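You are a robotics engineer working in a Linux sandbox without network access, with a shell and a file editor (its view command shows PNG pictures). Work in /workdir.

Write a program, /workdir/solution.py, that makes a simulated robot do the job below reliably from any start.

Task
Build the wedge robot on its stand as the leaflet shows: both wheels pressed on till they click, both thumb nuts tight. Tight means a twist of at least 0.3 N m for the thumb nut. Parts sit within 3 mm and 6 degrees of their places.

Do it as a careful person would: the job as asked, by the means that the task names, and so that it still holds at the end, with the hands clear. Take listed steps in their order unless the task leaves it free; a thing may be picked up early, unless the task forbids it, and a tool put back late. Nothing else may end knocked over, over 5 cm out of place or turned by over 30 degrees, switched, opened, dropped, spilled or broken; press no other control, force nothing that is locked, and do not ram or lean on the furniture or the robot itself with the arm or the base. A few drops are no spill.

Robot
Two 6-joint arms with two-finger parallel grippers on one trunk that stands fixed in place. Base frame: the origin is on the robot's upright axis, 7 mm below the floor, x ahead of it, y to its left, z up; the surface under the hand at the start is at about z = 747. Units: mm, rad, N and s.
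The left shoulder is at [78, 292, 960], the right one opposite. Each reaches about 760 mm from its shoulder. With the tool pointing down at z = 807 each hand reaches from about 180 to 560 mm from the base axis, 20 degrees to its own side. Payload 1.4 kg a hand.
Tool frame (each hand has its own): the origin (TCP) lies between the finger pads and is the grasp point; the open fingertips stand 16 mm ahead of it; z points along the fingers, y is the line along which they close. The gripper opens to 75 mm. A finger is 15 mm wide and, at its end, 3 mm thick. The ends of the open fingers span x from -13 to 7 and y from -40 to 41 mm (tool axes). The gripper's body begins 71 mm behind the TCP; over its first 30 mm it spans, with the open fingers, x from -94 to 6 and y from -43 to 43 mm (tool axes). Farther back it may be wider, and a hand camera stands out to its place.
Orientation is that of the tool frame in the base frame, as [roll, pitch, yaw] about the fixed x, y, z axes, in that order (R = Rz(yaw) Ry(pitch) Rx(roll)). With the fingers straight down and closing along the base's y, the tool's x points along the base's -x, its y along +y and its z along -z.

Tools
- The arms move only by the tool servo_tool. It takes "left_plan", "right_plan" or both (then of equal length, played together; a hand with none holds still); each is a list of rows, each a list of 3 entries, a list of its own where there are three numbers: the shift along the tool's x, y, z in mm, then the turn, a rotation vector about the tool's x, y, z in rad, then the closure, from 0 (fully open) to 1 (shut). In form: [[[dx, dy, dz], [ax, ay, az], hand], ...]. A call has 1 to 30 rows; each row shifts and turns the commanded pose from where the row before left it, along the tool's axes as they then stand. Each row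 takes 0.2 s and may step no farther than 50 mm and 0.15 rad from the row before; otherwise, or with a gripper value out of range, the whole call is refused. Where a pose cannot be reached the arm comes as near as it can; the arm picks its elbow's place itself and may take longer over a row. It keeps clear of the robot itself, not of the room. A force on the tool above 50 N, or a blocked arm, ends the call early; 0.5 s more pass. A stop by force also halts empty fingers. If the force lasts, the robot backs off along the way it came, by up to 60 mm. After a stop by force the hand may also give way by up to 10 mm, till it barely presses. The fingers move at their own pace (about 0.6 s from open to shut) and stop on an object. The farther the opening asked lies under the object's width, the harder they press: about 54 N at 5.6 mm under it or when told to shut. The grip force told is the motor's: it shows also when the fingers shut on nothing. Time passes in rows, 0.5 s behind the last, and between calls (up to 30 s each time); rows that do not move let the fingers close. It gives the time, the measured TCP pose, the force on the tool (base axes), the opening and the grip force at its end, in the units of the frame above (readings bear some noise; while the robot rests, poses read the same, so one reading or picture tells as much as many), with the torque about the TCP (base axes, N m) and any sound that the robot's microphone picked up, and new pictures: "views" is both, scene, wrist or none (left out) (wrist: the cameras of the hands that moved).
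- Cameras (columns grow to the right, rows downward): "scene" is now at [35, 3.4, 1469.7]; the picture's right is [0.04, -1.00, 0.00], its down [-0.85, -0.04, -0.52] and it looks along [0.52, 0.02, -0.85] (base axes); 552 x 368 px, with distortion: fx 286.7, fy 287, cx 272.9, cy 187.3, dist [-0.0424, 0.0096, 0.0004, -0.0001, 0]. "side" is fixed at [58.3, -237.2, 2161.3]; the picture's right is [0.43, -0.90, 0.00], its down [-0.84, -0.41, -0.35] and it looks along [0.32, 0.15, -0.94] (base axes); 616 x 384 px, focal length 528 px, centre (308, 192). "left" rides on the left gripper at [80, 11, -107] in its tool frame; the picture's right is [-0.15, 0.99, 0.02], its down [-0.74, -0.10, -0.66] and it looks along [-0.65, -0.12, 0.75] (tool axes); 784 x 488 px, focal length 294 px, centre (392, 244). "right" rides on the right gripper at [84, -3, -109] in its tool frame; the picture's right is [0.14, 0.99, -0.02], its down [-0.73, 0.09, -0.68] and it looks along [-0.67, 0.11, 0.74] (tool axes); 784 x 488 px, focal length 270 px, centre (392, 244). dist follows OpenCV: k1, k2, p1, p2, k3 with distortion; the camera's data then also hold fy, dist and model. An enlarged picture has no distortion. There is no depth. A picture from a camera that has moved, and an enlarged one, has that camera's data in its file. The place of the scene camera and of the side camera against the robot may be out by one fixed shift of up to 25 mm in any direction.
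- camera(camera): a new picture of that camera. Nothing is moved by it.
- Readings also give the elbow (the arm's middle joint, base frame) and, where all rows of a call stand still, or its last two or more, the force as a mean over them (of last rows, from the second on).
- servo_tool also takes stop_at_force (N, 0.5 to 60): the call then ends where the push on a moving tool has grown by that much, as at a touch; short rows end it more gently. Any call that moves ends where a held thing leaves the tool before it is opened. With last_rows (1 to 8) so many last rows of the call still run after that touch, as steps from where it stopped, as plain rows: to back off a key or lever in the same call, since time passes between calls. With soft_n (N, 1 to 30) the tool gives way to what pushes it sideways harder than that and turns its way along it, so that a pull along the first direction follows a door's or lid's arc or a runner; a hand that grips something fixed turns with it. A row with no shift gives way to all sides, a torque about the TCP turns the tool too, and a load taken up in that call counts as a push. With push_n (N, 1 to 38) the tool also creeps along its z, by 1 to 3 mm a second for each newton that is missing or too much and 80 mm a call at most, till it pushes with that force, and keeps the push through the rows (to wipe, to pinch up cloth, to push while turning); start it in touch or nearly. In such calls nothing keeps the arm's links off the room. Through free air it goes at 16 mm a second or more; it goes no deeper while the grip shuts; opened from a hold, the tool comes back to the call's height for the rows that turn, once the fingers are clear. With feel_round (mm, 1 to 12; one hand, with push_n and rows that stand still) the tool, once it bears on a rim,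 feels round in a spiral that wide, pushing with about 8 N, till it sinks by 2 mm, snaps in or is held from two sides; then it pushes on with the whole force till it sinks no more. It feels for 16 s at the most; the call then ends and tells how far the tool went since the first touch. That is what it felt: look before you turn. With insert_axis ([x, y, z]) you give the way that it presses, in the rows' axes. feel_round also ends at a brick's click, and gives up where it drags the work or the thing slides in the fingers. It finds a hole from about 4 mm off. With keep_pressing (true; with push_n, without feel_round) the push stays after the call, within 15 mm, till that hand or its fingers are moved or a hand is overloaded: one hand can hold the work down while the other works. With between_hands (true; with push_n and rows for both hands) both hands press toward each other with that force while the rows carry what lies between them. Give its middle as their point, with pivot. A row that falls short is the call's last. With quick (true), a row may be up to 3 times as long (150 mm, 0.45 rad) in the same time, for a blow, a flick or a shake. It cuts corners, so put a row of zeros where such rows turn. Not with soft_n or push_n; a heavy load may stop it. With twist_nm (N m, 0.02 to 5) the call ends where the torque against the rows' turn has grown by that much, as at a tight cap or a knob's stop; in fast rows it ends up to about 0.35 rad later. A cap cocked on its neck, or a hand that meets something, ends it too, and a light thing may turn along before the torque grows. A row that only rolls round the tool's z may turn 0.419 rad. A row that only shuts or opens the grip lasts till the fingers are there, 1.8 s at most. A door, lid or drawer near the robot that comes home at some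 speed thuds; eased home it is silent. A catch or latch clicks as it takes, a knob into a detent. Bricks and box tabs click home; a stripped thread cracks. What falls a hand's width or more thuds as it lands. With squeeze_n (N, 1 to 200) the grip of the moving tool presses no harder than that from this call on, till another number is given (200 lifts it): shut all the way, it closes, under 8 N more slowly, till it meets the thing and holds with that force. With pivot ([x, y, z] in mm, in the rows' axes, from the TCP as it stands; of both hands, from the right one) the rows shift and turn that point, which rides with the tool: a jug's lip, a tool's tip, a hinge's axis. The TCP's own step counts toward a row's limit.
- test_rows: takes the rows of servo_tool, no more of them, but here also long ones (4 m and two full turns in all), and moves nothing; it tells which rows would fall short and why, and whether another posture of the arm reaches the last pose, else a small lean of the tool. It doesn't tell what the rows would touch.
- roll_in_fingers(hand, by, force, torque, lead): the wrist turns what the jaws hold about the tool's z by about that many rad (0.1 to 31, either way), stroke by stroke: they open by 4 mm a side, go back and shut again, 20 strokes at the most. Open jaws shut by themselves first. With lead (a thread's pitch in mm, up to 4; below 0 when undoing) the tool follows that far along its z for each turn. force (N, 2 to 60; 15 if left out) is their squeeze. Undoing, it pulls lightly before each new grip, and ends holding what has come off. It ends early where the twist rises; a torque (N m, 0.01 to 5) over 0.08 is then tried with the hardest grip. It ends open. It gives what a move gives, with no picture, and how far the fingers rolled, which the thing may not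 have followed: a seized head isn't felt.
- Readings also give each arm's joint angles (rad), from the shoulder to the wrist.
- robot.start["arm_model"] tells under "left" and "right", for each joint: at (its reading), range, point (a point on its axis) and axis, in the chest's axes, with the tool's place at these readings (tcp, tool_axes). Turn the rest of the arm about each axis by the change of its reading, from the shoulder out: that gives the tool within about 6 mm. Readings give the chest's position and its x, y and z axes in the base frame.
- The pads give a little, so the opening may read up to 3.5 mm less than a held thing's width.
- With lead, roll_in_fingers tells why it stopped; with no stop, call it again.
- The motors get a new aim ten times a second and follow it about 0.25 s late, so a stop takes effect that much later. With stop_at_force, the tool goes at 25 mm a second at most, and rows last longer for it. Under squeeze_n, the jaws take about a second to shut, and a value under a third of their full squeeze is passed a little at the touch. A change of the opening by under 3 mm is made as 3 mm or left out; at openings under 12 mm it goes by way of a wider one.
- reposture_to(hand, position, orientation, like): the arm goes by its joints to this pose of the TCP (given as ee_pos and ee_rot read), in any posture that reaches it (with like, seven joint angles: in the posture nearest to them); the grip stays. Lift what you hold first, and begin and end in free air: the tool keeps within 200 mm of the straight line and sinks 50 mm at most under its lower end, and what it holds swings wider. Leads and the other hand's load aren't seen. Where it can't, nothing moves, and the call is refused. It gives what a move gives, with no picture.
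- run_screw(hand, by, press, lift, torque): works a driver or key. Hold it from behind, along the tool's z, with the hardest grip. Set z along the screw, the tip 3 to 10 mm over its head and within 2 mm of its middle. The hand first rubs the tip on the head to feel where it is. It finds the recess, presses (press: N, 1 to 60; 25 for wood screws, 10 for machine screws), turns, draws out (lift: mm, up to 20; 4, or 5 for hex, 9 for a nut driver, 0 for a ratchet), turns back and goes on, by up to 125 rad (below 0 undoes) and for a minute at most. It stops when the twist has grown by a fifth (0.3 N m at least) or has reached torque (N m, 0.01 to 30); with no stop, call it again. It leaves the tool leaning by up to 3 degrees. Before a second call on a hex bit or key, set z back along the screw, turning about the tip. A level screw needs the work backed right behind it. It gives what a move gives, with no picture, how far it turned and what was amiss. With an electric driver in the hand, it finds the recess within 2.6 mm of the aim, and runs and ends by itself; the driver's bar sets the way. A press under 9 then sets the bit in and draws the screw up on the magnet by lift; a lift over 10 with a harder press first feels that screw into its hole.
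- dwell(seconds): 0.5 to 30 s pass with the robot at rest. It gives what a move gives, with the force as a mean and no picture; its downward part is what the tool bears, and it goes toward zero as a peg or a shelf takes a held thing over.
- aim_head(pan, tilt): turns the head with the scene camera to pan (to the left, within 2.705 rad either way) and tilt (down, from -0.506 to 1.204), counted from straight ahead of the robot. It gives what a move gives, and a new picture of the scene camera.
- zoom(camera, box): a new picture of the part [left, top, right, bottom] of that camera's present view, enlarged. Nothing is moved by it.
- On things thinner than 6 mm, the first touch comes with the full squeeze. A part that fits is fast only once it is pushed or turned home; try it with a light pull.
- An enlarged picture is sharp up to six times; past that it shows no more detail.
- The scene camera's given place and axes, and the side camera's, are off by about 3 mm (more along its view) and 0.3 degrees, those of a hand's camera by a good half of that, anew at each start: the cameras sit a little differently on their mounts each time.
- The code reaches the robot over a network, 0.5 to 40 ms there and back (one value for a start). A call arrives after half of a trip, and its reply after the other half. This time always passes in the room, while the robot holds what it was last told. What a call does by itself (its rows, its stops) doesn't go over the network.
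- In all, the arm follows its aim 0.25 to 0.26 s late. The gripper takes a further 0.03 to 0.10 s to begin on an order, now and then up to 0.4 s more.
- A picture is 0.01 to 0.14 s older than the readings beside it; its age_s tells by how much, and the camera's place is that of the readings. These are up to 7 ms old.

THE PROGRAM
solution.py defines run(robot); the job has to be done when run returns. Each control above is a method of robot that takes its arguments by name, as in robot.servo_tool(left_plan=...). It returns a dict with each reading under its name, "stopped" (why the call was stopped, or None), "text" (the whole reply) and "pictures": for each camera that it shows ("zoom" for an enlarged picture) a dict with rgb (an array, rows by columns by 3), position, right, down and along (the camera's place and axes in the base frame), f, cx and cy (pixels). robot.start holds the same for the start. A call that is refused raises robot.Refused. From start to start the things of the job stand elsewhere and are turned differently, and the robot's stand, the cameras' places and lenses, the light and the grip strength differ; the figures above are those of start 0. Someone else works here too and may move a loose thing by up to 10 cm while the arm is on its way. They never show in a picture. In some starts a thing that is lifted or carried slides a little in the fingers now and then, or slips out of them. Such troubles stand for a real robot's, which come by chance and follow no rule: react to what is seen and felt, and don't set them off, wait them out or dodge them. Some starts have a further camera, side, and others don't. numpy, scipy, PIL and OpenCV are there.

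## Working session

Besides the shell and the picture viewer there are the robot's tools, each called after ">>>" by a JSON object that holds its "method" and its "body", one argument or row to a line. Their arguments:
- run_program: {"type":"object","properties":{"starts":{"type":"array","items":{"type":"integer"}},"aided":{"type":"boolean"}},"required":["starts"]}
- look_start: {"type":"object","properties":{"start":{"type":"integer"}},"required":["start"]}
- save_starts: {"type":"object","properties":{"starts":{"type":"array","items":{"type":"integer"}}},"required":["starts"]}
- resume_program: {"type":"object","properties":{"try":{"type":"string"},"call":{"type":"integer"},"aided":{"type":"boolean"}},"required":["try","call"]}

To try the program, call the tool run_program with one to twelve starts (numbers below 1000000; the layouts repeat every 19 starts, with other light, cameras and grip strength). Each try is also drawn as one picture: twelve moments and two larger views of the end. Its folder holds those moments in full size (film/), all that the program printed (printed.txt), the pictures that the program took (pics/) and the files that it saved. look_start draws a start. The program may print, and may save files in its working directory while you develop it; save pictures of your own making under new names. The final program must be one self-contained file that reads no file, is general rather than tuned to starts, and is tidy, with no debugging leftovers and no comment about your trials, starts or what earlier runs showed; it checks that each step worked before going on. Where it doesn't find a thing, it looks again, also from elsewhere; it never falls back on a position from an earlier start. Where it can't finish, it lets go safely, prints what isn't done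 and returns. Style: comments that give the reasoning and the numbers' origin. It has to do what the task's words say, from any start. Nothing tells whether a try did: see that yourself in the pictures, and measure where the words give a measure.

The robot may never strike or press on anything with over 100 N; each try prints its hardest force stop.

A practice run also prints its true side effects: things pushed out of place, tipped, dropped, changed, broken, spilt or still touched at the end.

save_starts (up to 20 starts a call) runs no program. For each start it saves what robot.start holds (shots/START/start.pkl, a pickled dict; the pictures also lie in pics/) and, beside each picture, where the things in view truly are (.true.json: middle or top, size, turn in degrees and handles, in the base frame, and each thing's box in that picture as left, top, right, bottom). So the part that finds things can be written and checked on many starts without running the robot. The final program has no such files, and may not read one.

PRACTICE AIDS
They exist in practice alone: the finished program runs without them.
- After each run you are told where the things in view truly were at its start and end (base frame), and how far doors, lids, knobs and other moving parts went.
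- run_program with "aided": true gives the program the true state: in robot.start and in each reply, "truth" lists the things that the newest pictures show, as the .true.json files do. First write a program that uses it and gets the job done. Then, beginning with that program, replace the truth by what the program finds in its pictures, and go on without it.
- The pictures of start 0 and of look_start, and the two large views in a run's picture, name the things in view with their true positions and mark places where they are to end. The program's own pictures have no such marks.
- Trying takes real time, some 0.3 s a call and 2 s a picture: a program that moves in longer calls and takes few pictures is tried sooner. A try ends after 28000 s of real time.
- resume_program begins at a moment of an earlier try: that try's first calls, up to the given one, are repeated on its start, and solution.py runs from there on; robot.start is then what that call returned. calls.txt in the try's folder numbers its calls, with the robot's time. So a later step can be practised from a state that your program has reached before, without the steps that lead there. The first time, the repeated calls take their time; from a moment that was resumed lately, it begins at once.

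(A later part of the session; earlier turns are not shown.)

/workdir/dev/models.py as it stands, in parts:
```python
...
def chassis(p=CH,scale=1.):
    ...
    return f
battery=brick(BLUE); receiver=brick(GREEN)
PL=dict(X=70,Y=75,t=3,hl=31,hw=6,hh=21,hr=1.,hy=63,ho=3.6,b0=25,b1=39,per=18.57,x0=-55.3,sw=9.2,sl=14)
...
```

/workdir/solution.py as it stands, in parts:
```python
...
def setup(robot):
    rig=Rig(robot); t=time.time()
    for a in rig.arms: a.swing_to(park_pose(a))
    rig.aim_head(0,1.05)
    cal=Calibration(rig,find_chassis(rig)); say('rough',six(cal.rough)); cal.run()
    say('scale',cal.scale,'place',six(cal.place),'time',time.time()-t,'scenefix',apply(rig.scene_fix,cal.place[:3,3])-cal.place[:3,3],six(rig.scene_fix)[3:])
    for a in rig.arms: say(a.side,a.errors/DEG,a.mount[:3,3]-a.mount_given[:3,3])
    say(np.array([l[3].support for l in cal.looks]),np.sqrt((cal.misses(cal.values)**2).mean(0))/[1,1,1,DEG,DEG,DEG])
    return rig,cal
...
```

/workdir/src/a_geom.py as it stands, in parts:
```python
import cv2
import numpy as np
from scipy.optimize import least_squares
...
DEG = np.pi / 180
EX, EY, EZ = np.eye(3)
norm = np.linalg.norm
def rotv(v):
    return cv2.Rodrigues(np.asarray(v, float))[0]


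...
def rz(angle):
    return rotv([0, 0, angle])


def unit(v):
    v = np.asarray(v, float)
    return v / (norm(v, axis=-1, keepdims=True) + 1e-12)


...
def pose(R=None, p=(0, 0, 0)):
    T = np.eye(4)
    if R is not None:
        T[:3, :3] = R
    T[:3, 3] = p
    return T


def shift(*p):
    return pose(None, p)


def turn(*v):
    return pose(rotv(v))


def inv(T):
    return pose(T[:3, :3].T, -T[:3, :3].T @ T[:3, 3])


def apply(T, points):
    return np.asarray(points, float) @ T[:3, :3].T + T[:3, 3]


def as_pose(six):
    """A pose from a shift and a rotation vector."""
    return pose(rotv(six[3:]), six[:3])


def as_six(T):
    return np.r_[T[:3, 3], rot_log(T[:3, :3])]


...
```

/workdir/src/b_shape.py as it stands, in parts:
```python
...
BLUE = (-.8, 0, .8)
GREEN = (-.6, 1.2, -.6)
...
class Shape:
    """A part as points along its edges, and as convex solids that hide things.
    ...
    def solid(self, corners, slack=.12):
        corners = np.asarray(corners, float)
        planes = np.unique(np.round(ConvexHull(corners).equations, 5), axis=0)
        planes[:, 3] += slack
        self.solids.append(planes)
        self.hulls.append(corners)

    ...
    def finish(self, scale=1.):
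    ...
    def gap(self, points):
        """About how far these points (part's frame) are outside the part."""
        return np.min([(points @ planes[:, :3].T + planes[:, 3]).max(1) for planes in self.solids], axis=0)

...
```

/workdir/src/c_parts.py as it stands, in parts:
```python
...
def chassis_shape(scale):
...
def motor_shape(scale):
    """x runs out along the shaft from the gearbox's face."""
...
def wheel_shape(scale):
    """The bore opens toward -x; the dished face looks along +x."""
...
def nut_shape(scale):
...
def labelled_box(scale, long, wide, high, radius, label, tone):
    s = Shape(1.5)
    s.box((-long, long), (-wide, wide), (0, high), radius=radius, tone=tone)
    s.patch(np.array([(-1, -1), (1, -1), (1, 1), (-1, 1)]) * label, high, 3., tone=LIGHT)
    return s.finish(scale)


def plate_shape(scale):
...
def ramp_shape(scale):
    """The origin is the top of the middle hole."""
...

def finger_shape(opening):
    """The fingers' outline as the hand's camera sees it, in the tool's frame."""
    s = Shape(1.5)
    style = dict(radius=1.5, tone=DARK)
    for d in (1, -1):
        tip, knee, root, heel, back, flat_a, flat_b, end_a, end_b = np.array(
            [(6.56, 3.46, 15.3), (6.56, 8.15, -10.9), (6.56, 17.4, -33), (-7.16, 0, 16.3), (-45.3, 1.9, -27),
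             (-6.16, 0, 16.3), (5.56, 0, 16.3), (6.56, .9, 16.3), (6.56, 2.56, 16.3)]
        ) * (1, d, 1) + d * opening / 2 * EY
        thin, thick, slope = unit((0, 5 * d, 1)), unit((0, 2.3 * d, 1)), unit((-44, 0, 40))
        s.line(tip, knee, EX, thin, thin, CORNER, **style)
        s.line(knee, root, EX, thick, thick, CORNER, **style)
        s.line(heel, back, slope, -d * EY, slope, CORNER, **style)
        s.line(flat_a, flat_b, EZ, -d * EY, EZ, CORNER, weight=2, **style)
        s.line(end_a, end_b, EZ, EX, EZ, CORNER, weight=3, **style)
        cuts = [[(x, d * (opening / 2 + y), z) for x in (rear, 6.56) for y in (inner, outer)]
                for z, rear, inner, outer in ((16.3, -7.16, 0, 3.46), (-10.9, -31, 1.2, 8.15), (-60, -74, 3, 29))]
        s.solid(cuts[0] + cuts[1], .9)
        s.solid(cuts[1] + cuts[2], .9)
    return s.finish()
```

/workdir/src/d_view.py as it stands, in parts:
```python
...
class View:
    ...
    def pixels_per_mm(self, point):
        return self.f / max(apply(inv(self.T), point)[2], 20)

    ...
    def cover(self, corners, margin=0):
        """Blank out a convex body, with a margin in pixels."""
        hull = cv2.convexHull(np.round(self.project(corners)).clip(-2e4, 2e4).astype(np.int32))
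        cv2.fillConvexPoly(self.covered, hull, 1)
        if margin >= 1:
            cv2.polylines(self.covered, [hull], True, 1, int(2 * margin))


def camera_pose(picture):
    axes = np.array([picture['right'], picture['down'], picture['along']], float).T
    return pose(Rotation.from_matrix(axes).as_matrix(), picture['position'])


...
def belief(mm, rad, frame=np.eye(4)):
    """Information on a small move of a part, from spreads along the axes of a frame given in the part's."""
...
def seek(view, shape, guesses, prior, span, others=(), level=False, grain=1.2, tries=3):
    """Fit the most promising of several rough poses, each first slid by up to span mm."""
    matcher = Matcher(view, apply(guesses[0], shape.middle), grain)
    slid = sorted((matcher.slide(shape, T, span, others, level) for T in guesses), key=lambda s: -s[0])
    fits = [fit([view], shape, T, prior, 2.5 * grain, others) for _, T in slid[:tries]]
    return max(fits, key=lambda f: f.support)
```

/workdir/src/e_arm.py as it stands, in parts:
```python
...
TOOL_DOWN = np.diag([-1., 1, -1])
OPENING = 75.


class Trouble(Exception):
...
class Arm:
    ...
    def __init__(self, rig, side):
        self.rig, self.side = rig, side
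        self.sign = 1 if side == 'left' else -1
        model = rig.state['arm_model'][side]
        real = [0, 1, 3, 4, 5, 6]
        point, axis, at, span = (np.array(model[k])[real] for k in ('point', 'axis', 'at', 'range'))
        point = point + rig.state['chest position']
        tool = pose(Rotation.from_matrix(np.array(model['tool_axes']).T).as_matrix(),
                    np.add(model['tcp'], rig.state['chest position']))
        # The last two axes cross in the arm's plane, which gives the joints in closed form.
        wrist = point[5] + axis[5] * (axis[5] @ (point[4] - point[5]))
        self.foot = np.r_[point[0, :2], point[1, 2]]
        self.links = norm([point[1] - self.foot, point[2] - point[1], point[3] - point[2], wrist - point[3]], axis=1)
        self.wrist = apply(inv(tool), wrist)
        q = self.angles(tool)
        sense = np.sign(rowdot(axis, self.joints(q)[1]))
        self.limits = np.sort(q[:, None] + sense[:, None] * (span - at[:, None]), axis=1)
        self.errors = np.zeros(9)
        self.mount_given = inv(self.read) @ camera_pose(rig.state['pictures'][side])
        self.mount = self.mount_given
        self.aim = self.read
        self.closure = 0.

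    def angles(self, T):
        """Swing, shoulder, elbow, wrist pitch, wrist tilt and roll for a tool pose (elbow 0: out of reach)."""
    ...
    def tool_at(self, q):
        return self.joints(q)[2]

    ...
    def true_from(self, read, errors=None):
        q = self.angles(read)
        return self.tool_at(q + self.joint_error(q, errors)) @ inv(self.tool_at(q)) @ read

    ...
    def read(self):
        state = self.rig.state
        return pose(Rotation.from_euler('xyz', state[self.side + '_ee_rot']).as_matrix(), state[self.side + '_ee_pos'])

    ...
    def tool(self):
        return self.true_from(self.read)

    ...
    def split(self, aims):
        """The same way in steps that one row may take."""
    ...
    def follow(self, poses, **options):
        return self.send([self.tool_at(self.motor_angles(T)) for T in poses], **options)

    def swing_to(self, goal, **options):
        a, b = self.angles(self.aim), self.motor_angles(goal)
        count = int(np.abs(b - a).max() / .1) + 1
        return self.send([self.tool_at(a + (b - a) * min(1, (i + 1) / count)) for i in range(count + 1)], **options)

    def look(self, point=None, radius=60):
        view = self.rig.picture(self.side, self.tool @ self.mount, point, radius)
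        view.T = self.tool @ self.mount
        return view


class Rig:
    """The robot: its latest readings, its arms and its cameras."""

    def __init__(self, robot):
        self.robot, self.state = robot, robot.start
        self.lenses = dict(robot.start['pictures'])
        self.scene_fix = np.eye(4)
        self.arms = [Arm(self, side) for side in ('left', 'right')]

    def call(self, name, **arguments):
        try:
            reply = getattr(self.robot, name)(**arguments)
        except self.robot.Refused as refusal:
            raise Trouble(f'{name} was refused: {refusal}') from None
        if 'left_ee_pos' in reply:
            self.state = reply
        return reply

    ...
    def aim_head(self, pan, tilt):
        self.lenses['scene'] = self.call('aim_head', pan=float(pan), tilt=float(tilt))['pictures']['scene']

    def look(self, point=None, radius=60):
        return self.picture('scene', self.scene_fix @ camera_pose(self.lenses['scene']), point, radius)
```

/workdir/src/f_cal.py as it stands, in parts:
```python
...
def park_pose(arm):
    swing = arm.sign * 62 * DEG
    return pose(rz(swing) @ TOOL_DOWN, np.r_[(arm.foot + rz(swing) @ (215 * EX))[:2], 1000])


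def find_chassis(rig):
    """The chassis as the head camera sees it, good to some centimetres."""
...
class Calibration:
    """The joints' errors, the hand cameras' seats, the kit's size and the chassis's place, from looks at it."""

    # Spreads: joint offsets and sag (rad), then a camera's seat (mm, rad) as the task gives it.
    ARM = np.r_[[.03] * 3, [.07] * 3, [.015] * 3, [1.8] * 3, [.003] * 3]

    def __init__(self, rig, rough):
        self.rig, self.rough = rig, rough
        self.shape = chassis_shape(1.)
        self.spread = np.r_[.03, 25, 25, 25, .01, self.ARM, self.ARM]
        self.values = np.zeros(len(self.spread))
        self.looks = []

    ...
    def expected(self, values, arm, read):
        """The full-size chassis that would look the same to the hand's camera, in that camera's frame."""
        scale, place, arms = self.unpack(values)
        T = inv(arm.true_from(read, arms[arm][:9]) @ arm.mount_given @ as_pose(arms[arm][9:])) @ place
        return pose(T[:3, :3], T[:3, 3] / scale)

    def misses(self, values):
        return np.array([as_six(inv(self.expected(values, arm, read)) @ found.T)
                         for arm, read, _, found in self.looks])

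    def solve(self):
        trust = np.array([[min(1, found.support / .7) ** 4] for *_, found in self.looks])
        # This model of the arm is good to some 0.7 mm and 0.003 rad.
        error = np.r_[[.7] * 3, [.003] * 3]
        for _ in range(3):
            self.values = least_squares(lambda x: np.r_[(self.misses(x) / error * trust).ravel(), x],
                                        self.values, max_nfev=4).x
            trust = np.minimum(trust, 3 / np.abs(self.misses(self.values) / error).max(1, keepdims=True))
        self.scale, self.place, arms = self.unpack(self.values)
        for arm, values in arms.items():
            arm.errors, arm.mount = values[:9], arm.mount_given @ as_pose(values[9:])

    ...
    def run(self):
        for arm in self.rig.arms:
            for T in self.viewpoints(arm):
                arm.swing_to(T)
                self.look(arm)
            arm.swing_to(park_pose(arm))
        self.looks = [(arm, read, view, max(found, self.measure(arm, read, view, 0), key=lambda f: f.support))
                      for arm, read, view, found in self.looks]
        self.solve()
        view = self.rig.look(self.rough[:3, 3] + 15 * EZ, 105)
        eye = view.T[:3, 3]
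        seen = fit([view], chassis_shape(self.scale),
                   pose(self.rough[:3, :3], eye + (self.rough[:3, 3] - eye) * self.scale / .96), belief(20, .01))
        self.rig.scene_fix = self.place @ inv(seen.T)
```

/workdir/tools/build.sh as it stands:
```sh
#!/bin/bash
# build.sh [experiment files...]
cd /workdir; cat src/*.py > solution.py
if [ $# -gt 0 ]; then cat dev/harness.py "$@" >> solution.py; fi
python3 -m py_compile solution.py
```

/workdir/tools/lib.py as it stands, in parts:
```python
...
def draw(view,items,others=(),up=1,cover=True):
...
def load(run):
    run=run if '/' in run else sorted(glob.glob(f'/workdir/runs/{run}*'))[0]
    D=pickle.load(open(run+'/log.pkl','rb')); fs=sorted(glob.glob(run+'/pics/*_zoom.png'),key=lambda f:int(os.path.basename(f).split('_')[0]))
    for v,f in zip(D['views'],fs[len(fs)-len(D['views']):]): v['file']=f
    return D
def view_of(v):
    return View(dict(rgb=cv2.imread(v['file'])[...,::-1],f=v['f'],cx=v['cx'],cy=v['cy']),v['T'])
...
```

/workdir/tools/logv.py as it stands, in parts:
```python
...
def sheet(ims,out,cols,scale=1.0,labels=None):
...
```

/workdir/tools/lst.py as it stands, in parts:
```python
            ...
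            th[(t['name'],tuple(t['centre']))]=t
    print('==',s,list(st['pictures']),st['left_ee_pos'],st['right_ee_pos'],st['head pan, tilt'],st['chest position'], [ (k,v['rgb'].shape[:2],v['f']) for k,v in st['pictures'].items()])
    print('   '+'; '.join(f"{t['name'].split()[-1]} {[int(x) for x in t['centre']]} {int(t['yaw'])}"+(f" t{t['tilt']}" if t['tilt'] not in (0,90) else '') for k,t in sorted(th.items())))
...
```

View /workdir/tmp/a.png

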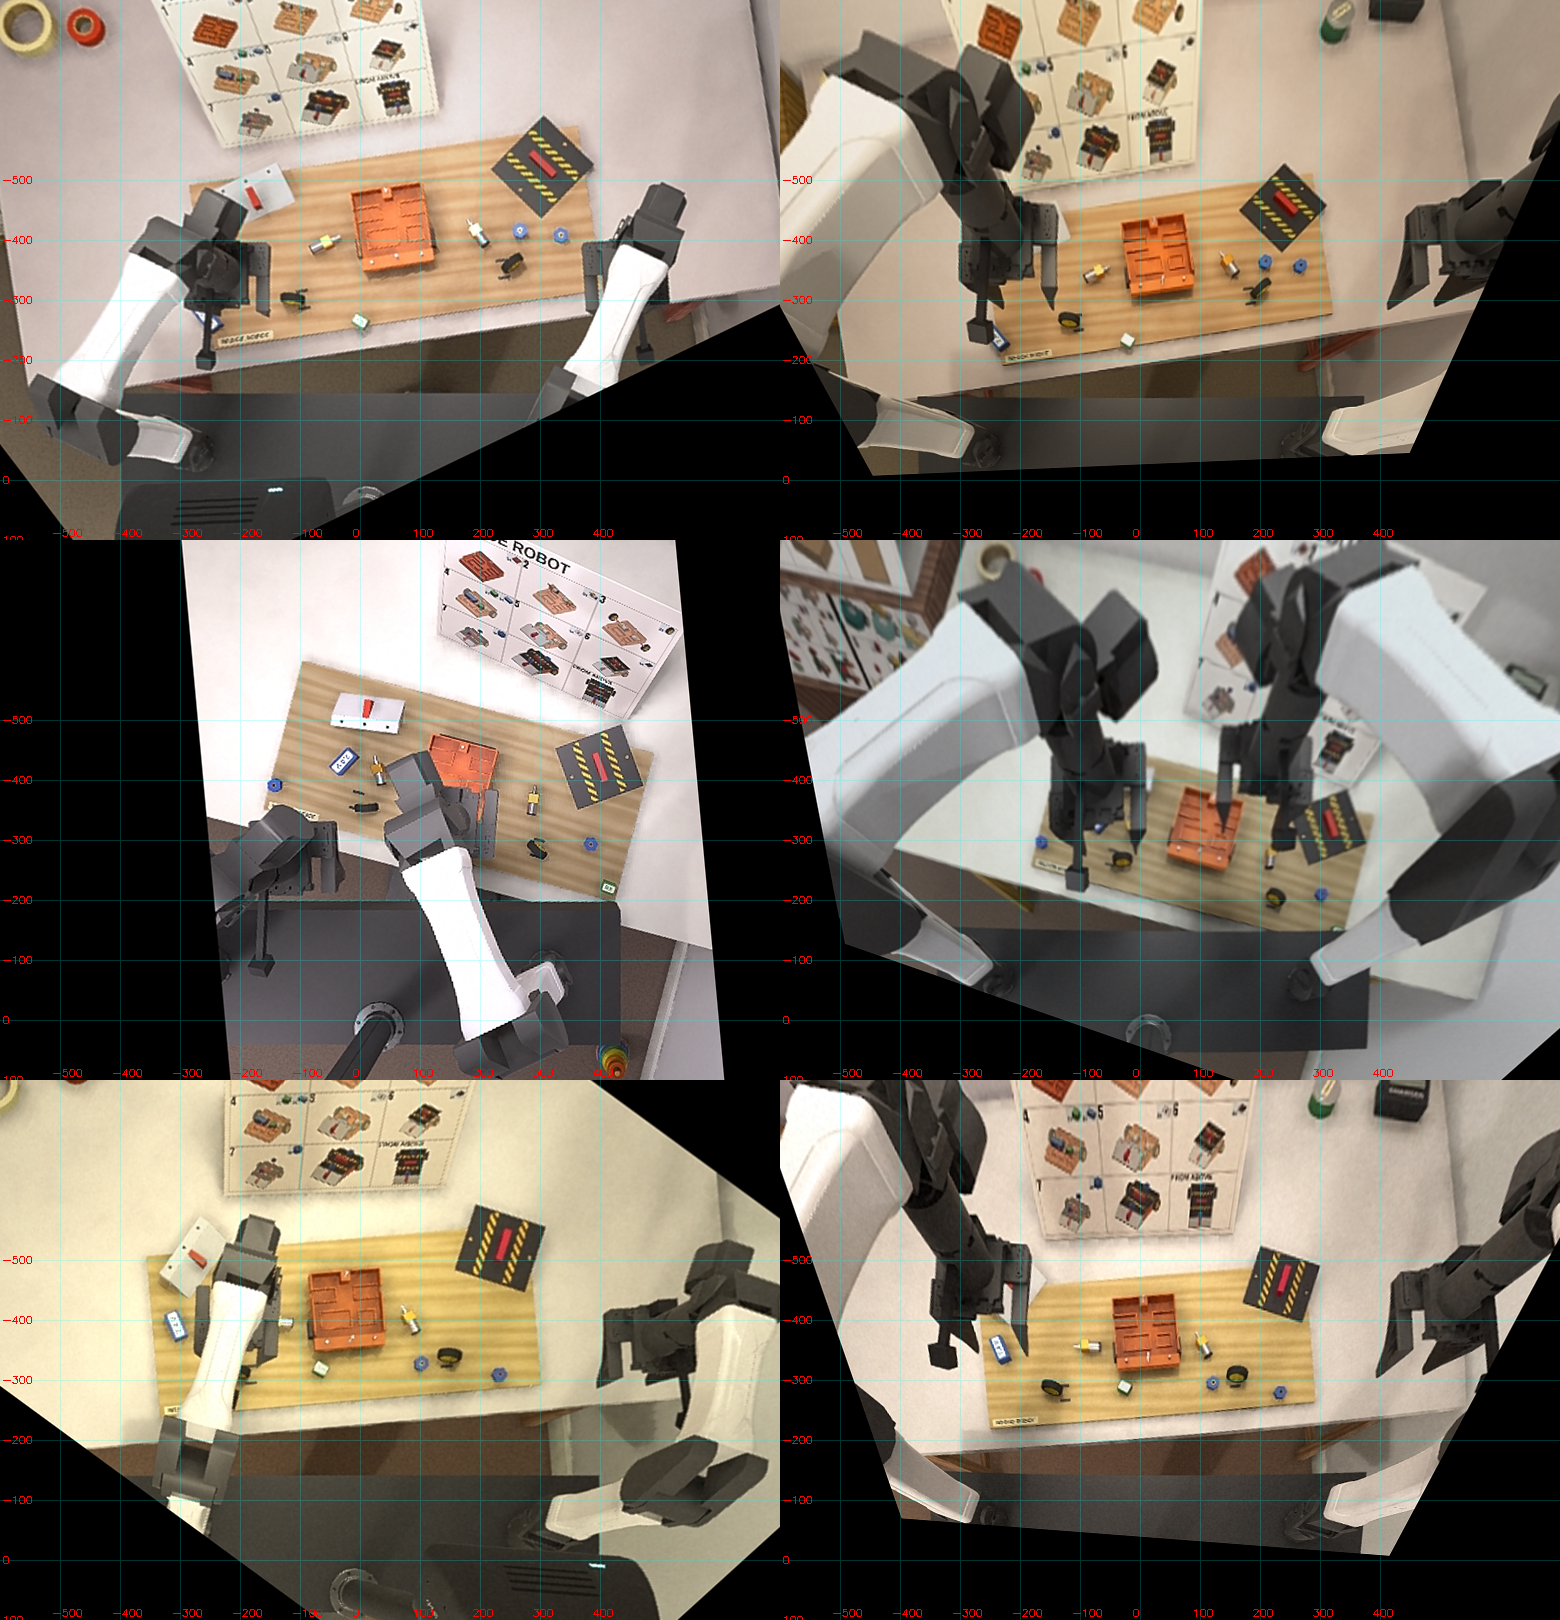

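```bash
cd /workdir && python3 - <<'E'
import re
s=open('src/e_arm.py').read()
s=s.replace("""        self.mount_given = inv(self.read) @ camera_pose(rig.state['pictures'][side])
        self.mount = self.mount_given
        self.aim = self.read
        self.closure = 0.
""","""        self.mount = inv(self.read) @ camera_pose(rig.state['pictures'][side])
        self.aim = self.read
        self.closure = 0.
        self.held, self.hold = None, None
""")
s=s.replace("""        view.T = self.tool @ self.mount
        return view
""","""        view.T = self.tool @ self.mount
        for corners in finger_shape(round(self.width)).hulls + [PALM]:
            view.cover(apply(self.tool, corners), 1.2 * view.pixels_per_mm(self.tool[:3, 3]))
        return view

    def seat_camera(self):
        \"\"\"The fingers in the picture tell how the camera sits on this hand.\"\"\"
        view = self.look(apply(self.tool, (-8, 0, -8)), 42)
        view.T = self.mount
        view.covered[:] = 0
        shape, prior = finger_shape(self.width), belief(1.7, .003, self.mount)
        rough = seek(view, shape, [np.eye(4)], prior, 6, grain=.6)
        found = fit([view], shape, rough.T, prior, 1., expected=np.eye(4))
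        if found.support > .7:
            self.mount = inv(found.T) @ self.mount
        return found.support > .7
""")
s=s.replace("""OPENING = 75.
""","""OPENING = 75.
PALM = corners_of((-94, 6), (-48, 48), (-101, -66))
""")
open('src/e_arm.py','w').write(s)
s=open('src/a_geom.py').read()
s=s.replace("import cv2\n","from functools import lru_cache\nfrom itertools import product\n\nimport cv2\n",1)
s=s.rstrip()+"""


def corners_of(xs, ys, zs):
    return np.array(list(product(xs, ys, zs)), float)

"""
open('src/a_geom.py','w').write(s)
s=open('src/c_parts.py').read()
s=s.replace("def finger_shape(","@lru_cache(None)\ndef finger_shape(")
open('src/c_parts.py','w').write(s+"\n")
s=open('src/f_cal.py').read()
s=s.replace("""    # Spreads: joint offsets and sag (rad), then a camera's seat (mm, rad) as the task gives it.
    ARM = np.r_[[.03] * 3, [.07] * 3, [.015] * 3, [1.8] * 3, [.003] * 3]""","""    # Spreads: joint offsets and sag (rad), then what the fingers leave open of a camera's seat (mm, rad).
    ARM = np.r_[[.02] * 3, [.07] * 3, [.015] * 3, [.3] * 3, [.003] * 3]""")
s=s.replace("self.looks = []","self.looks, self.mounts = [], {}")
s=s.replace("@ arm.mount_given @ as_pose(arms[arm][9:]))","@ as_pose(arms[arm][9:]) @ self.mounts[arm])")
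s=s.replace("arm.mount_given @ as_pose(values[9:])","as_pose(values[9:]) @ self.mounts[arm]")
s=s.replace("""        for arm, values in arms.items():
            arm.errors, arm.mount = values[:9], as_pose(values[9:]) @ self.mounts[arm]""","""        for arm, mount in self.mounts.items():
            arm.errors, arm.mount = arms[arm][:9], as_pose(arms[arm][9:]) @ mount""")
s=s.replace("""                arm.swing_to(T)
                self.look(arm)
""","""                arm.swing_to(T)
                if arm not in self.mounts and arm.seat_camera():
                    self.mounts[arm] = arm.mount
                if arm in self.mounts:
                    self.look(arm)
""")
open('src/f_cal.py','w').write(s)
E
cat > src/g_kit.py <<'E'

# --------------------------------------------------------------- the kit

class Grip:
    """The tool's pose in a part's frame, the width between the pads, and how much less it is liked."""

    def __init__(self, T, width, cost):
        self.T, self.width, self.cost = T, width, cost


def grips_from_above(spot, width, yaws, cost=0., leans=range(-30, 46, 5)):
    """Grips whose fingertips reach down to a spot; a lean above 0 lowers the camera's side."""
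    grips = []
    for yaw, lean in product(yaws, leans):
        R = rz(yaw * DEG) @ TOOL_DOWN @ rotv([0, -lean * DEG, 0])
        # The pads' middle lies 10 mm ahead of the TCP, the tips' corners 16.3 mm, and 7 mm to each side.
        low = min((R @ (x, 0, 16.3))[2] for x in (-7, 7))
        grips.append(Grip(pose(R, np.subtract(spot, (*(10 * R[:2, 2]), low))), width, cost + (lean / 20) ** 2))
    return grips


class Kind:
    """A sort of part: its shape, the turns that leave it the same, its grips, and its seats on the chassis."""

    def __init__(self, name, shape, turns, grips, seats):
        self.name, self.shape, self.turns, self.grips, self.seats = name, shape, turns, grips, seats


def kit(scale):
    """The leaflet's parts in the leaflet's order. Chassis frame: x to the right, y to the motors, z up."""
    def grips(spot, width, *more, **options):
        return grips_from_above(scale * np.array(spot), scale * width, *more, **options)

    def seat(x, y, z, yaw=0):
        return pose(rz(yaw * DEG), scale * np.array([x, y, z]))

    def turns(count, axis=EZ):
        return [turn(*(axis * 2 * np.pi * k / count)) for k in range(count)]

    return [
        Kind('motor', motor_shape(scale), turns(4, EX),
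             grips((-12, 0, -1.5), 22, [180]) + grips((-12, 0, -4), 22, [0], 1),
             [seat(-66.5, 34, 15, 180), seat(66.5, 34, 15)]),
        Kind('wheel', wheel_shape(scale), turns(36, EX), grips((0, 0, -9), 48, [0, 180]),
             [seat(-80.5, 34, 15, 180), seat(80.5, 34, 15)]),
        Kind('receiver', labelled_box(scale, 14, 12, 19, 1.8, (12.57, 7.34), GREEN), turns(2),
             grips((0, 0, 8), 24, [0, 180]) + grips((0, 0, 8), 28, [90, 270]), [seat(40, -16, 4)]),
        Kind('battery', labelled_box(scale, 28, 15, 21, 2.3, (24.9, 9.2), BLUE), turns(2),
             grips((0, 0, 8.5), 30, [0, 180]) + grips((0, 0, 8.5), 56, [90, 270], .5), [seat(-22, -16, 4)]),
        Kind('ramp', ramp_shape(scale), turns(1),
             grips((0, -41, -12.5), 13.5, [90], leans=range(0, 46, 5))
             + grips((0, -41, -12.5), 13.5, [270], .5, leans=range(-30, 16, 5)), [seat(0, -63, 28)]),
        Kind('plate', plate_shape(scale), turns(2),
             grips((0, 0, 7), 13.3, [0, 180]) + grips((0, 0, 7), 63.4, [90, 270], 4), [seat(0, 0, 28)]),
        Kind('nut', nut_shape(scale), turns(6), grips((0, 0, 4), 27, [0]), [seat(0, -63, 32), seat(0, 63, 32)]),
    ]


class Part:
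    def __init__(self, kind, T):
        self.kind, self.shape, self.T = kind, kind.shape, T
        self.seat = None

    @property
    def middle(self):
        return apply(self.T, self.shape.middle)

E
cat > src/h_bench.py <<'E'

# ------------------------------------------------- the bench and the ways

def block(xs, ys, zs):
    s = Shape()
    s.solid(corners_of(xs, ys, zs), 0)
    return s.finish()


@lru_cache(None)
def hand_points(opening):
    """Points on the fingers' edges, the palm, the wrist and the camera, in the tool's frame."""
    cuts = np.array([(16.3, -7.2, 0, 3.5), (-10.9, -31, 1.2, 8.2), (-31, -49, 2, 17), (-55, -92, 3, 27)])
    points = []
    for z in np.r_[16.3:-20:-4, -22:-56:-5.5]:
        rear, inner, outer = (np.interp(-z, -cuts[:, 0], cuts[:, k]) for k in (1, 2, 3))
        across = [d * (opening / 2 + y) for d in (1, -1) for y in (inner, outer)]
        points.append(corners_of((rear, (rear + 6.6) / 2, 6.6), across, [z]))
    points.append(corners_of((-94, -44, 6), (-48, 0, 48), (-71, -101)))
    points += [corners_of([-44 + 38 * np.cos(a)], [38 * np.sin(a)], range(-110, -211, -10))
               for a in np.arange(8) * np.pi / 4]
    points.append(corners_of((66, 110), (-30, 0, 30), (-150, -135, -120, -105)))
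    return np.vstack(points)


class Bench:
    """What is known to stand where, and the ways that keep clear of it."""

    def __init__(self, rig, scale, place):
        self.rig, self.scale, self.place = rig, scale, place
        self.kinds = kit(scale)
        self.chassis = chassis_shape(scale)
        self.parts = []
        # The board is 780 x 330 x 9 and carries the chassis 20 above it, 10 behind its middle.
        self.board = place @ shift(0, -10 * scale, -20 * scale)
        self.board_z = self.board[2, 3]
        self.table_z = self.board_z - 9 * scale
        self.fixtures = [(block(*scale * np.array([(-390, 390), (-165, 165), (-60, 0)])), self.board),
                         (block(*scale * np.array([(-80, 80), (-58, -12), (-60, 7)])), place)]
        # The plate that carries the arms, with 8 mm to spare.
        self.shelf = block((-200, 168), (-408, 408), (0, 901))

    def things(self, *but):
        """Shapes and poses of the chassis and of all parts that are not in a hand."""
        but += tuple(arm.held for arm in self.rig.arms)
        return [(self.chassis, self.place)] + [(p.shape, p.T) for p in self.parts if p not in but]

    def clearance(self, points, *but):
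        """The least distance of these points to the chassis and the parts, and to what lies under them."""
        least = 30.
        for shape, T in self.things(*but):
            near = points[norm(points - apply(T, shape.middle), axis=1) < shape.reach + least]
            if len(near):
                least = min(least, shape.gap(apply(inv(T), near)).min())
        ground = min(shape.gap(apply(inv(T), points)).min() for shape, T in self.fixtures)
        return min(least, self.shelf.gap(points).min()), min(ground, points[:, 2].min() - self.table_z)

    def behind(self, points):
        """How far these points reach into the space behind the board, where the leaflet leans."""
        local = apply(inv(self.board), points)
        return max(0, (local[:, 1] - 165 * self.scale - .3 * local[:, 2]).max())

    def outline(self, arm):
        points = hand_points(round(arm.width))
        if arm.held:
            points = np.vstack([points, apply(arm.hold, arm.held.shape.corners)])
        return points

    def raised(self, arm, T):
        """The pose over T at which the hand and its load pass over everything on the bench."""
        points = self.outline(arm)
        # The plate's handle is the highest thing, 49 mm over the chassis's foot; the arm may trail by 15.
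        T = shift(0, 0, max(0, self.place[2, 3] + 65 - apply(T, points)[:, 2].min())) @ T
        for _ in range(40):
            outward = unit((T[:3, 3] - arm.foot) * (1, 1, 0))
            if self.shelf.gap(apply(T, points)).min() < 6:
                T = shift(0, 0, 5) @ T
            elif arm.angles(T)[2] < .3:
                T = shift(*(-3 * outward)) @ T
            else:
                break
        return T

    def travel(self, arm, goal, **options):
        """Up, across by the joints, and down to the goal."""
        here = arm.true_from(arm.aim)
        a, b = self.raised(arm, here), self.raised(arm, goal)
        qa, qb = arm.angles(a), arm.angles(b)
        count = int(max(np.abs(qb - qa).max() / .12, norm(b[:3, 3] - a[:3, 3]) / 35)) + 1
        across = []
        for share in np.arange(1, count + 1) / count:
            T = arm.tool_at(qa + share * (qb - qa))
            T[2, 3] = a[2, 3] + share * (b[2, 3] - a[2, 3])
            across.append(self.raised(arm, T))
        return arm.follow(straight(here, a, 20) + [a] + across + [b] + straight(b, goal, 15) + [goal], **options)

    def cost_at(self, arm, T, opening, *but):
        """How unhandy this pose of the tool is; None where it can't be taken."""
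        if T[2, 2] > -.6:
            return None
        room = min(arm.room(T), arm.room(shift(0, 0, 20) @ T))
        if room < 0:
            return None
        points = apply(T, hand_points(round(opening)))
        things, ground = self.clearance(points, *but)
        if things < .5 or ground < 1.5:
            return None
        return .15 / (room + .05) + 6 / (things + 1) + self.behind(points) / 10

E
python3 - <<'E'
s=open('/workdir/src/a_geom.py').read()
s=s.rstrip()+'''


def straight(a, b, step):
    """Poses from a (left out) to b, at most step mm or a two-hundredth as many rad apart."""
    move = as_six(inv(a) @ b)
    count = int(max(norm(move[:3]), 200 * norm(move[3:])) / step) + 1
    return [a @ as_pose(move * (i + 1) / count) for i in range(count)]

'''
open('/workdir/src/a_geom.py','w').write(s)
E
cat > dev/harness.py <<'E'

# ---- development harness (never part of the final file)
import pickle, time, os, traceback
np.set_printoptions(precision=2,suppress=True,linewidth=220)
LOG=[]; TAG=['']; VIEWS=[]; BASE=[0]; TRUTH={}
_logf=open('dev.txt','w',buffering=1)
def say(*a): print(f'[{len(LOG)+BASE[0]}]',*[round(float(x),2) if isinstance(x,float) else x for x in a],file=_logf)
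def six(T):
    s=as_six(T); s[3:]/=DEG; return s
_call=Rig.call
def _logged(self,name,**k):
    r=_call(self,name,**k)
    LOG.append(dict(name=name,tag=TAG[0],args=k,state={a:b for a,b in self.state.items() if a not in('pictures','text','truth')},truth=r.get('truth'),text=r['text'],aim={a.side:a.aim.copy() for a in self.arms},tool={a.side:a.tool for a in self.arms}))
    if r['stopped']: say('STOP',name,r['stopped'])
    if name!='zoom':
        for l in r['text'].split('\n'):
            if l and not l.startswith(('t:','left_','right_','chest','head pan','left joints','right joints')): say('   TEXT',l[:250])
    return r
Rig.call=_logged
_picture=Rig.picture
def _pic(self,camera,T,point,radius):
    v=_picture(self,camera,T,point,radius)
    VIEWS.append(dict(n=len(LOG)+BASE[0],tag=TAG[0],camera=camera,T=T.copy(),f=v.f,cx=v.centre[0]+.5,cy=v.centre[1]+.5,tool={a.side:a.tool for a in self.arms},width={a.side:a.width for a in self.arms},mount={a.side:a.mount for a in self.arms},truth=LOG[-1]['truth'],fits=[]))
    v.log=VIEWS[-1]
    return v
Rig.picture=_pic
_fit=fit
def fit(views,shape,T,*a,**k):
    F=_fit(views,shape,T,*a,**k)
    for v in views:
        if hasattr(v,'log'): v.log['fits'].append((getattr(shape,'name','?'),inv(v.T)@F.T,F.support,F.length))
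    return F
def save(**k): pickle.dump(dict(log=LOG,views=VIEWS,**k),open('log.pkl','wb'))
def name_shapes(bench):
    bench.chassis.name='chassis'
    for k in bench.kinds: k.shape.name=k.name
def setup(robot):
    rig=Rig(robot); rig.first=robot.start; t=time.time()
    for a in rig.arms: a.swing_to(park_pose(a))
    rig.aim_head(0,1.05)
    cal=Calibration(rig,find_chassis(rig)); say('rough',six(cal.rough)); cal.run()
    say('scale',round(cal.scale*100,2),'place',six(cal.place),'time',time.time()-t,'scenefix',apply(rig.scene_fix,cal.place[:3,3])-cal.place[:3,3],six(rig.scene_fix)[3:])
    for a in rig.arms: say(a.side,a.errors/DEG)
    say(np.array([l[3].support for l in cal.looks]),np.sqrt((cal.misses(cal.values)**2).mean(0))/[1,1,1,DEG,DEG,DEG])
    bench=Bench(rig,cal.scale,cal.place); name_shapes(bench)
    return bench
def checkpoint(bench,label):
    rig=bench.rig; n=len(LOG)+BASE[0]; say('CHECKPOINT',label,n)
    pickle.dump(dict(n=n,t=rig.state['t'],first=rig.first,lenses=rig.lenses,fix=rig.scene_fix,scale=bench.scale,place=bench.place,state=rig.state,
      parts=[(p.kind.name,p.T,None if p.seat is None else [i for i,s in enumerate(p.kind.seats) if s is p.seat][0]) for p in bench.parts],
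      arms=[dict(errors=a.errors,mount=a.mount,aim=a.aim,closure=a.closure,hold=a.hold,held=None if a.held is None else bench.parts.index(a.held)) for a in rig.arms]),open(f'cp_{n}.pkl','wb'))
def restore(robot,path):
    D=pickle.load(open(path,'rb')); BASE[0]=D['n']
    class F: start=D['first']
    rig=Rig(F); rig.first=D['first']; rig.robot=robot; rig.state=robot.start if 'left_ee_pos' in robot.start else D['state']; rig.lenses=D['lenses']; rig.scene_fix=D['fix']
    bench=Bench(rig,D['scale'],D['place']); name_shapes(bench); K={k.name:k for k in bench.kinds}
    for name,T,seat in D['parts']:
        p=Part(K[name],T); p.seat=None if seat is None else K[name].seats[seat]; bench.parts.append(p)
    for a,d in zip(rig.arms,D['arms']):
        a.__dict__.update(d); a.held=None if d['held'] is None else bench.parts[d['held']]
    return bench
def truth_parts(bench):
    bench.rig.look(); K={k.name:k for k in bench.kinds}; K['pack']=K['battery']
    for t in {(t['name'],round(t['centre'][1]/10)):t for e in LOG for t in e['truth'] or []}.values():
        k=K.get(t['name'].split()[-1])
        if 'chassis' in t['name']: say('true chassis',t['centre'],t['yaw'],t['foot_top_z'])
        if not k: continue
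        yaws={'motor':(0,180),'wheel':(90,270),'ramp':(0,180)}.get(k.name,(0,))
        G=[pose(rz((t['yaw']+y)*DEG),t['centre'])@shift(*-k.shape.middle) for y in yaws]
        if len(G)>1:
            V=bench.rig.look(np.array(t['centre']),60); Fs=[seek(V,k.shape,[g],belief(4,.02),12,level=True) for g in G]; say(k.name,t['yaw'],[round(f.support,2) for f in Fs]); G=[G[np.argmax([f.support for f in Fs])]]
        bench.parts.append(Part(k,G[0]))
E
cat > dev/x3.py <<'E'
def run(robot):
    try:
        bench=setup(robot); truth_parts(bench); checkpoint(bench,'start')
    finally: save(place=bench.place,scale=bench.scale)
E
tools/build.sh dev/x3.py
```

```text
(no output)
```

>>> {"method": "run_program", "body": {
  "starts": [2,18],
  "aided": true
}}

```text
start 2: the program ran to its end; ended at 101 s after 44 calls; force stops 0; side effects: none; picture: runs/009_start2/film.png
truly, at the start (base frame, mm): gear motor middle [392.0, 50.0, 757.0], turned 102.0 degrees; gear motor middle [437.0, -214.0, 757.0], turned -100.0 degrees; battery pack middle [358.0, 183.0, 757.0], turned -55.0 degrees; radio receiver middle [388.0, -435.0, 756.0], turned -170.0 degrees; front ramp middle [458.0, 253.0, 762.0], turned -5.0 degrees; top plate middle [524.0, -336.0, 757.0], turned 99.0 degrees; robot wheel middle [287.0, 112.0, 770.0], turned 121.0 degrees; robot wheel middle [341.0, -304.0, 770.0], turned 8.0 degrees; thumb nut middle [363.0, -246.0, 754.0], turned 140.0 degrees; thumb nut middle [244.0, 101.0, 754.0], turned 126.0 degrees; robot chassis middle [419.0, -70.0, 788.0], turned -82.0 degrees; wedge work board middle [409.0, -71.0, 755.0], turned -82.0 degrees
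truly, at the end (base frame, mm): gear motor middle [392.0, 50.0, 757.0], turned 102.0 degrees; gear motor middle [437.0, -214.0, 757.0], turned -100.0 degrees; battery pack middle [358.0, 183.0, 757.0], turned -55.0 degrees; radio receiver middle [388.0, -435.0, 756.0], turned -170.0 degrees; front ramp middle [458.0, 253.0, 762.0], turned -5.0 degrees; top plate middle [524.0, -336.0, 757.0], turned 99.0 degrees; robot wheel middle [287.0, 112.0, 770.0], turned 121.0 degrees; robot wheel middle [341.0, -304.0, 770.0], turned 8.0 degrees; thumb nut middle [363.0, -246.0, 754.0], turned 140.0 degrees; thumb nut middle [244.0, 101.0, 754.0], turned 126.0 degrees

start 18: the program ran to its end; ended at 100 s after 44 calls; force stops 0; side effects: none; picture: runs/009_start18/film.png
truly, at the start (base frame, mm): gear motor middle [396.0, 128.0, 768.0], turned 167.0 degrees; gear motor middle [354.0, -144.0, 768.0], turned -35.0 degrees; battery pack middle [393.0, 199.0, 768.0], turned 6.0 degrees; radio receiver middle [286.0, -84.0, 767.0], turned 107.0 degrees; front ramp middle [551.0, 280.0, 773.0], turned -164.0 degrees; top plate middle [438.0, -359.0, 768.0], turned 101.0 degrees; robot wheel middle [316.0, 161.0, 780.0], turned 115.0 degrees; robot wheel middle [287.0, -193.0, 780.0], turned -114.0 degrees; thumb nut middle [297.0, -122.0, 765.0], turned 85.0 degrees; thumb nut middle [298.0, 14.0, 765.0], turned -65.0 degrees; robot chassis middle [397.0, -13.0, 797.0], turned -94.0 degrees; wedge work board middle [388.0, -12.0, 766.0], turned -94.0 degrees
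truly, at the end (base frame, mm): gear motor middle [396.0, 128.0, 768.0], turned 167.0 degrees; gear motor middle [354.0, -144.0, 768.0], turned -35.0 degrees; battery pack middle [393.0, 199.0, 768.0], turned 6.0 degrees; radio receiver middle [286.0, -84.0, 767.0], turned 107.0 degrees; front ramp middle [551.0, 280.0, 773.0], turned -164.0 degrees; top plate middle [438.0, -359.0, 768.0], turned 101.0 degrees; robot wheel middle [316.0, 161.0, 780.0], turned 115.0 degrees; robot wheel middle [287.0, -193.0, 780.0], turned -114.0 degrees; thumb nut middle [297.0, -122.0, 765.0], turned 85.0 degrees; thumb nut middle [298.0, 14.0, 765.0], turned -65.0 degrees
```

```bash
cd /workdir && cat runs/009_start*/dev.txt; tail -3 runs/009_start2/calls.txt; cat > tools/show.py <<'E'
# show.py run n1 n2 ... : pictures of these calls with the last fit of each shape
exec(open('/workdir/tools/lib.py').read())
D=load(sys.argv[1]); sh={k.name:k.shape for k in kit(D['scale'])}; sh['chassis']=chassis_shape(D['scale'])
args=[a for a in sys.argv[2:] if '=' not in a]; opt=dict(a.split('=') for a in sys.argv[2:] if '=' in a); ims=[]; lab=[]
for a in args:
    lo,hi=(list(map(int,a.split('-')))*2)[:2] if '-' in a else (int(a),int(a))
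    for v in D['views']:
        if lo<=v['n']<=hi:
            V=view_of(v); best={}
            for n,T,s,l in v['fits']:
                if n in sh and (n not in best or s>best[n][1]-float(opt.get('tol',.05))): best[n]=(T,s,l)
            if v['camera']!='scene':
                for c in finger_shape(round(v['width'][v['camera']])).hulls+[PALM]: V.cover(apply(v['tool'][v['camera']],c),2)
            ims.append(V.rgb if 'raw' in opt else draw(V,[(sh[n],V.T@b[0]) for n,b in best.items()])); lab.append(f"{v['n']} {v['camera']} "+' '.join(f'{n} {b[1]:.2f}/{b[2]:.0f}' for n,b in best.items()))
sheet(ims,opt.get('out','/workdir/tmp/a.png'),min(len(ims),int(opt.get('cols',3))),float(opt.get('s',.75)),lab)
E
python3 tools/show.py 009_start2 7 8 20 23 24 36
```

```text
[5] rough [414.15  -4.57 745.96  -0.07  -0.03 -93.82]
[38] scale 93.89 place [392.96 -12.07 775.96  -0.    -0.   -93.06] time 80.52 scenefix [-13.08  -7.72  14.79] [0.27 0.21 0.82]
[38] left [ 0.21  1.09 -0.7   1.94 -1.66 -2.84 -0.38  0.44  0.84]
[38] right [ 0.98 -0.39 -0.4   0.39  1.91 -5.77  0.63  0.41  0.43]
[38] [0.72 0.74 0.84 0.73 0.77 0.75 0.74 0.73 0.81 0.82 0.72 0.84 0.77 0.74] [0.66 0.56 0.84 0.15 0.14 0.21]
[40] motor 167.0 [np.float64(0.37), np.float64(0.79)]
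[41] motor -35.0 [np.float64(0.73), np.float64(0.37)]
[42] ramp -164.0 [np.float64(0.94), np.float64(0.27)]
[43] wheel 115.0 [np.float64(0.99), np.float64(0.96)]
[44] wheel -114.0 [np.float64(0.97), np.float64(1.0)]
[44] true chassis [397.0, -13.0, 797.0] -94.0 [777.0, 817.0]
[44] CHECKPOINT start 44
[5] rough [404.44 -83.3  780.87  -0.17   0.34 -81.8 ]
[38] scale 100.03 place [421.27 -70.58 767.26   0.     0.   -81.09] time 83.31 scenefix [ 0.51 16.32 16.03] [ 0.03 -0.    0.71]
[38] left [ 0.89 -0.94  0.53  0.13  0.49 -7.76  0.31  0.57  0.68]
[38] right [ 0.98 -1.33  0.03 -0.62  2.43 -0.7   0.77 -0.05  0.93]
[38] [0.75 0.77 0.87 0.74 0.76 0.78 0.78 0.74 0.8  0.81 0.75 0.79 0.78 0.75] [0.54 0.79 0.69 0.1  0.08 0.25]
[40] motor 102.0 [np.float64(0.45), np.float64(0.73)]
[41] motor -100.0 [np.float64(0.77), np.float64(0.41)]
[42] ramp -5.0 [np.float64(0.95), np.float64(0.29)]
[43] wheel 121.0 [np.float64(0.99), np.float64(0.96)]
[44] wheel 8.0 [np.float64(1.0), np.float64(0.98)]
[44] true chassis [419.0, -70.0, 788.0] -82.0 [766.0, 809.0]
[44] CHECKPOINT start 44
42 101.2 s zoom
43 101.3 s zoom
44 101.4 s zoom
```

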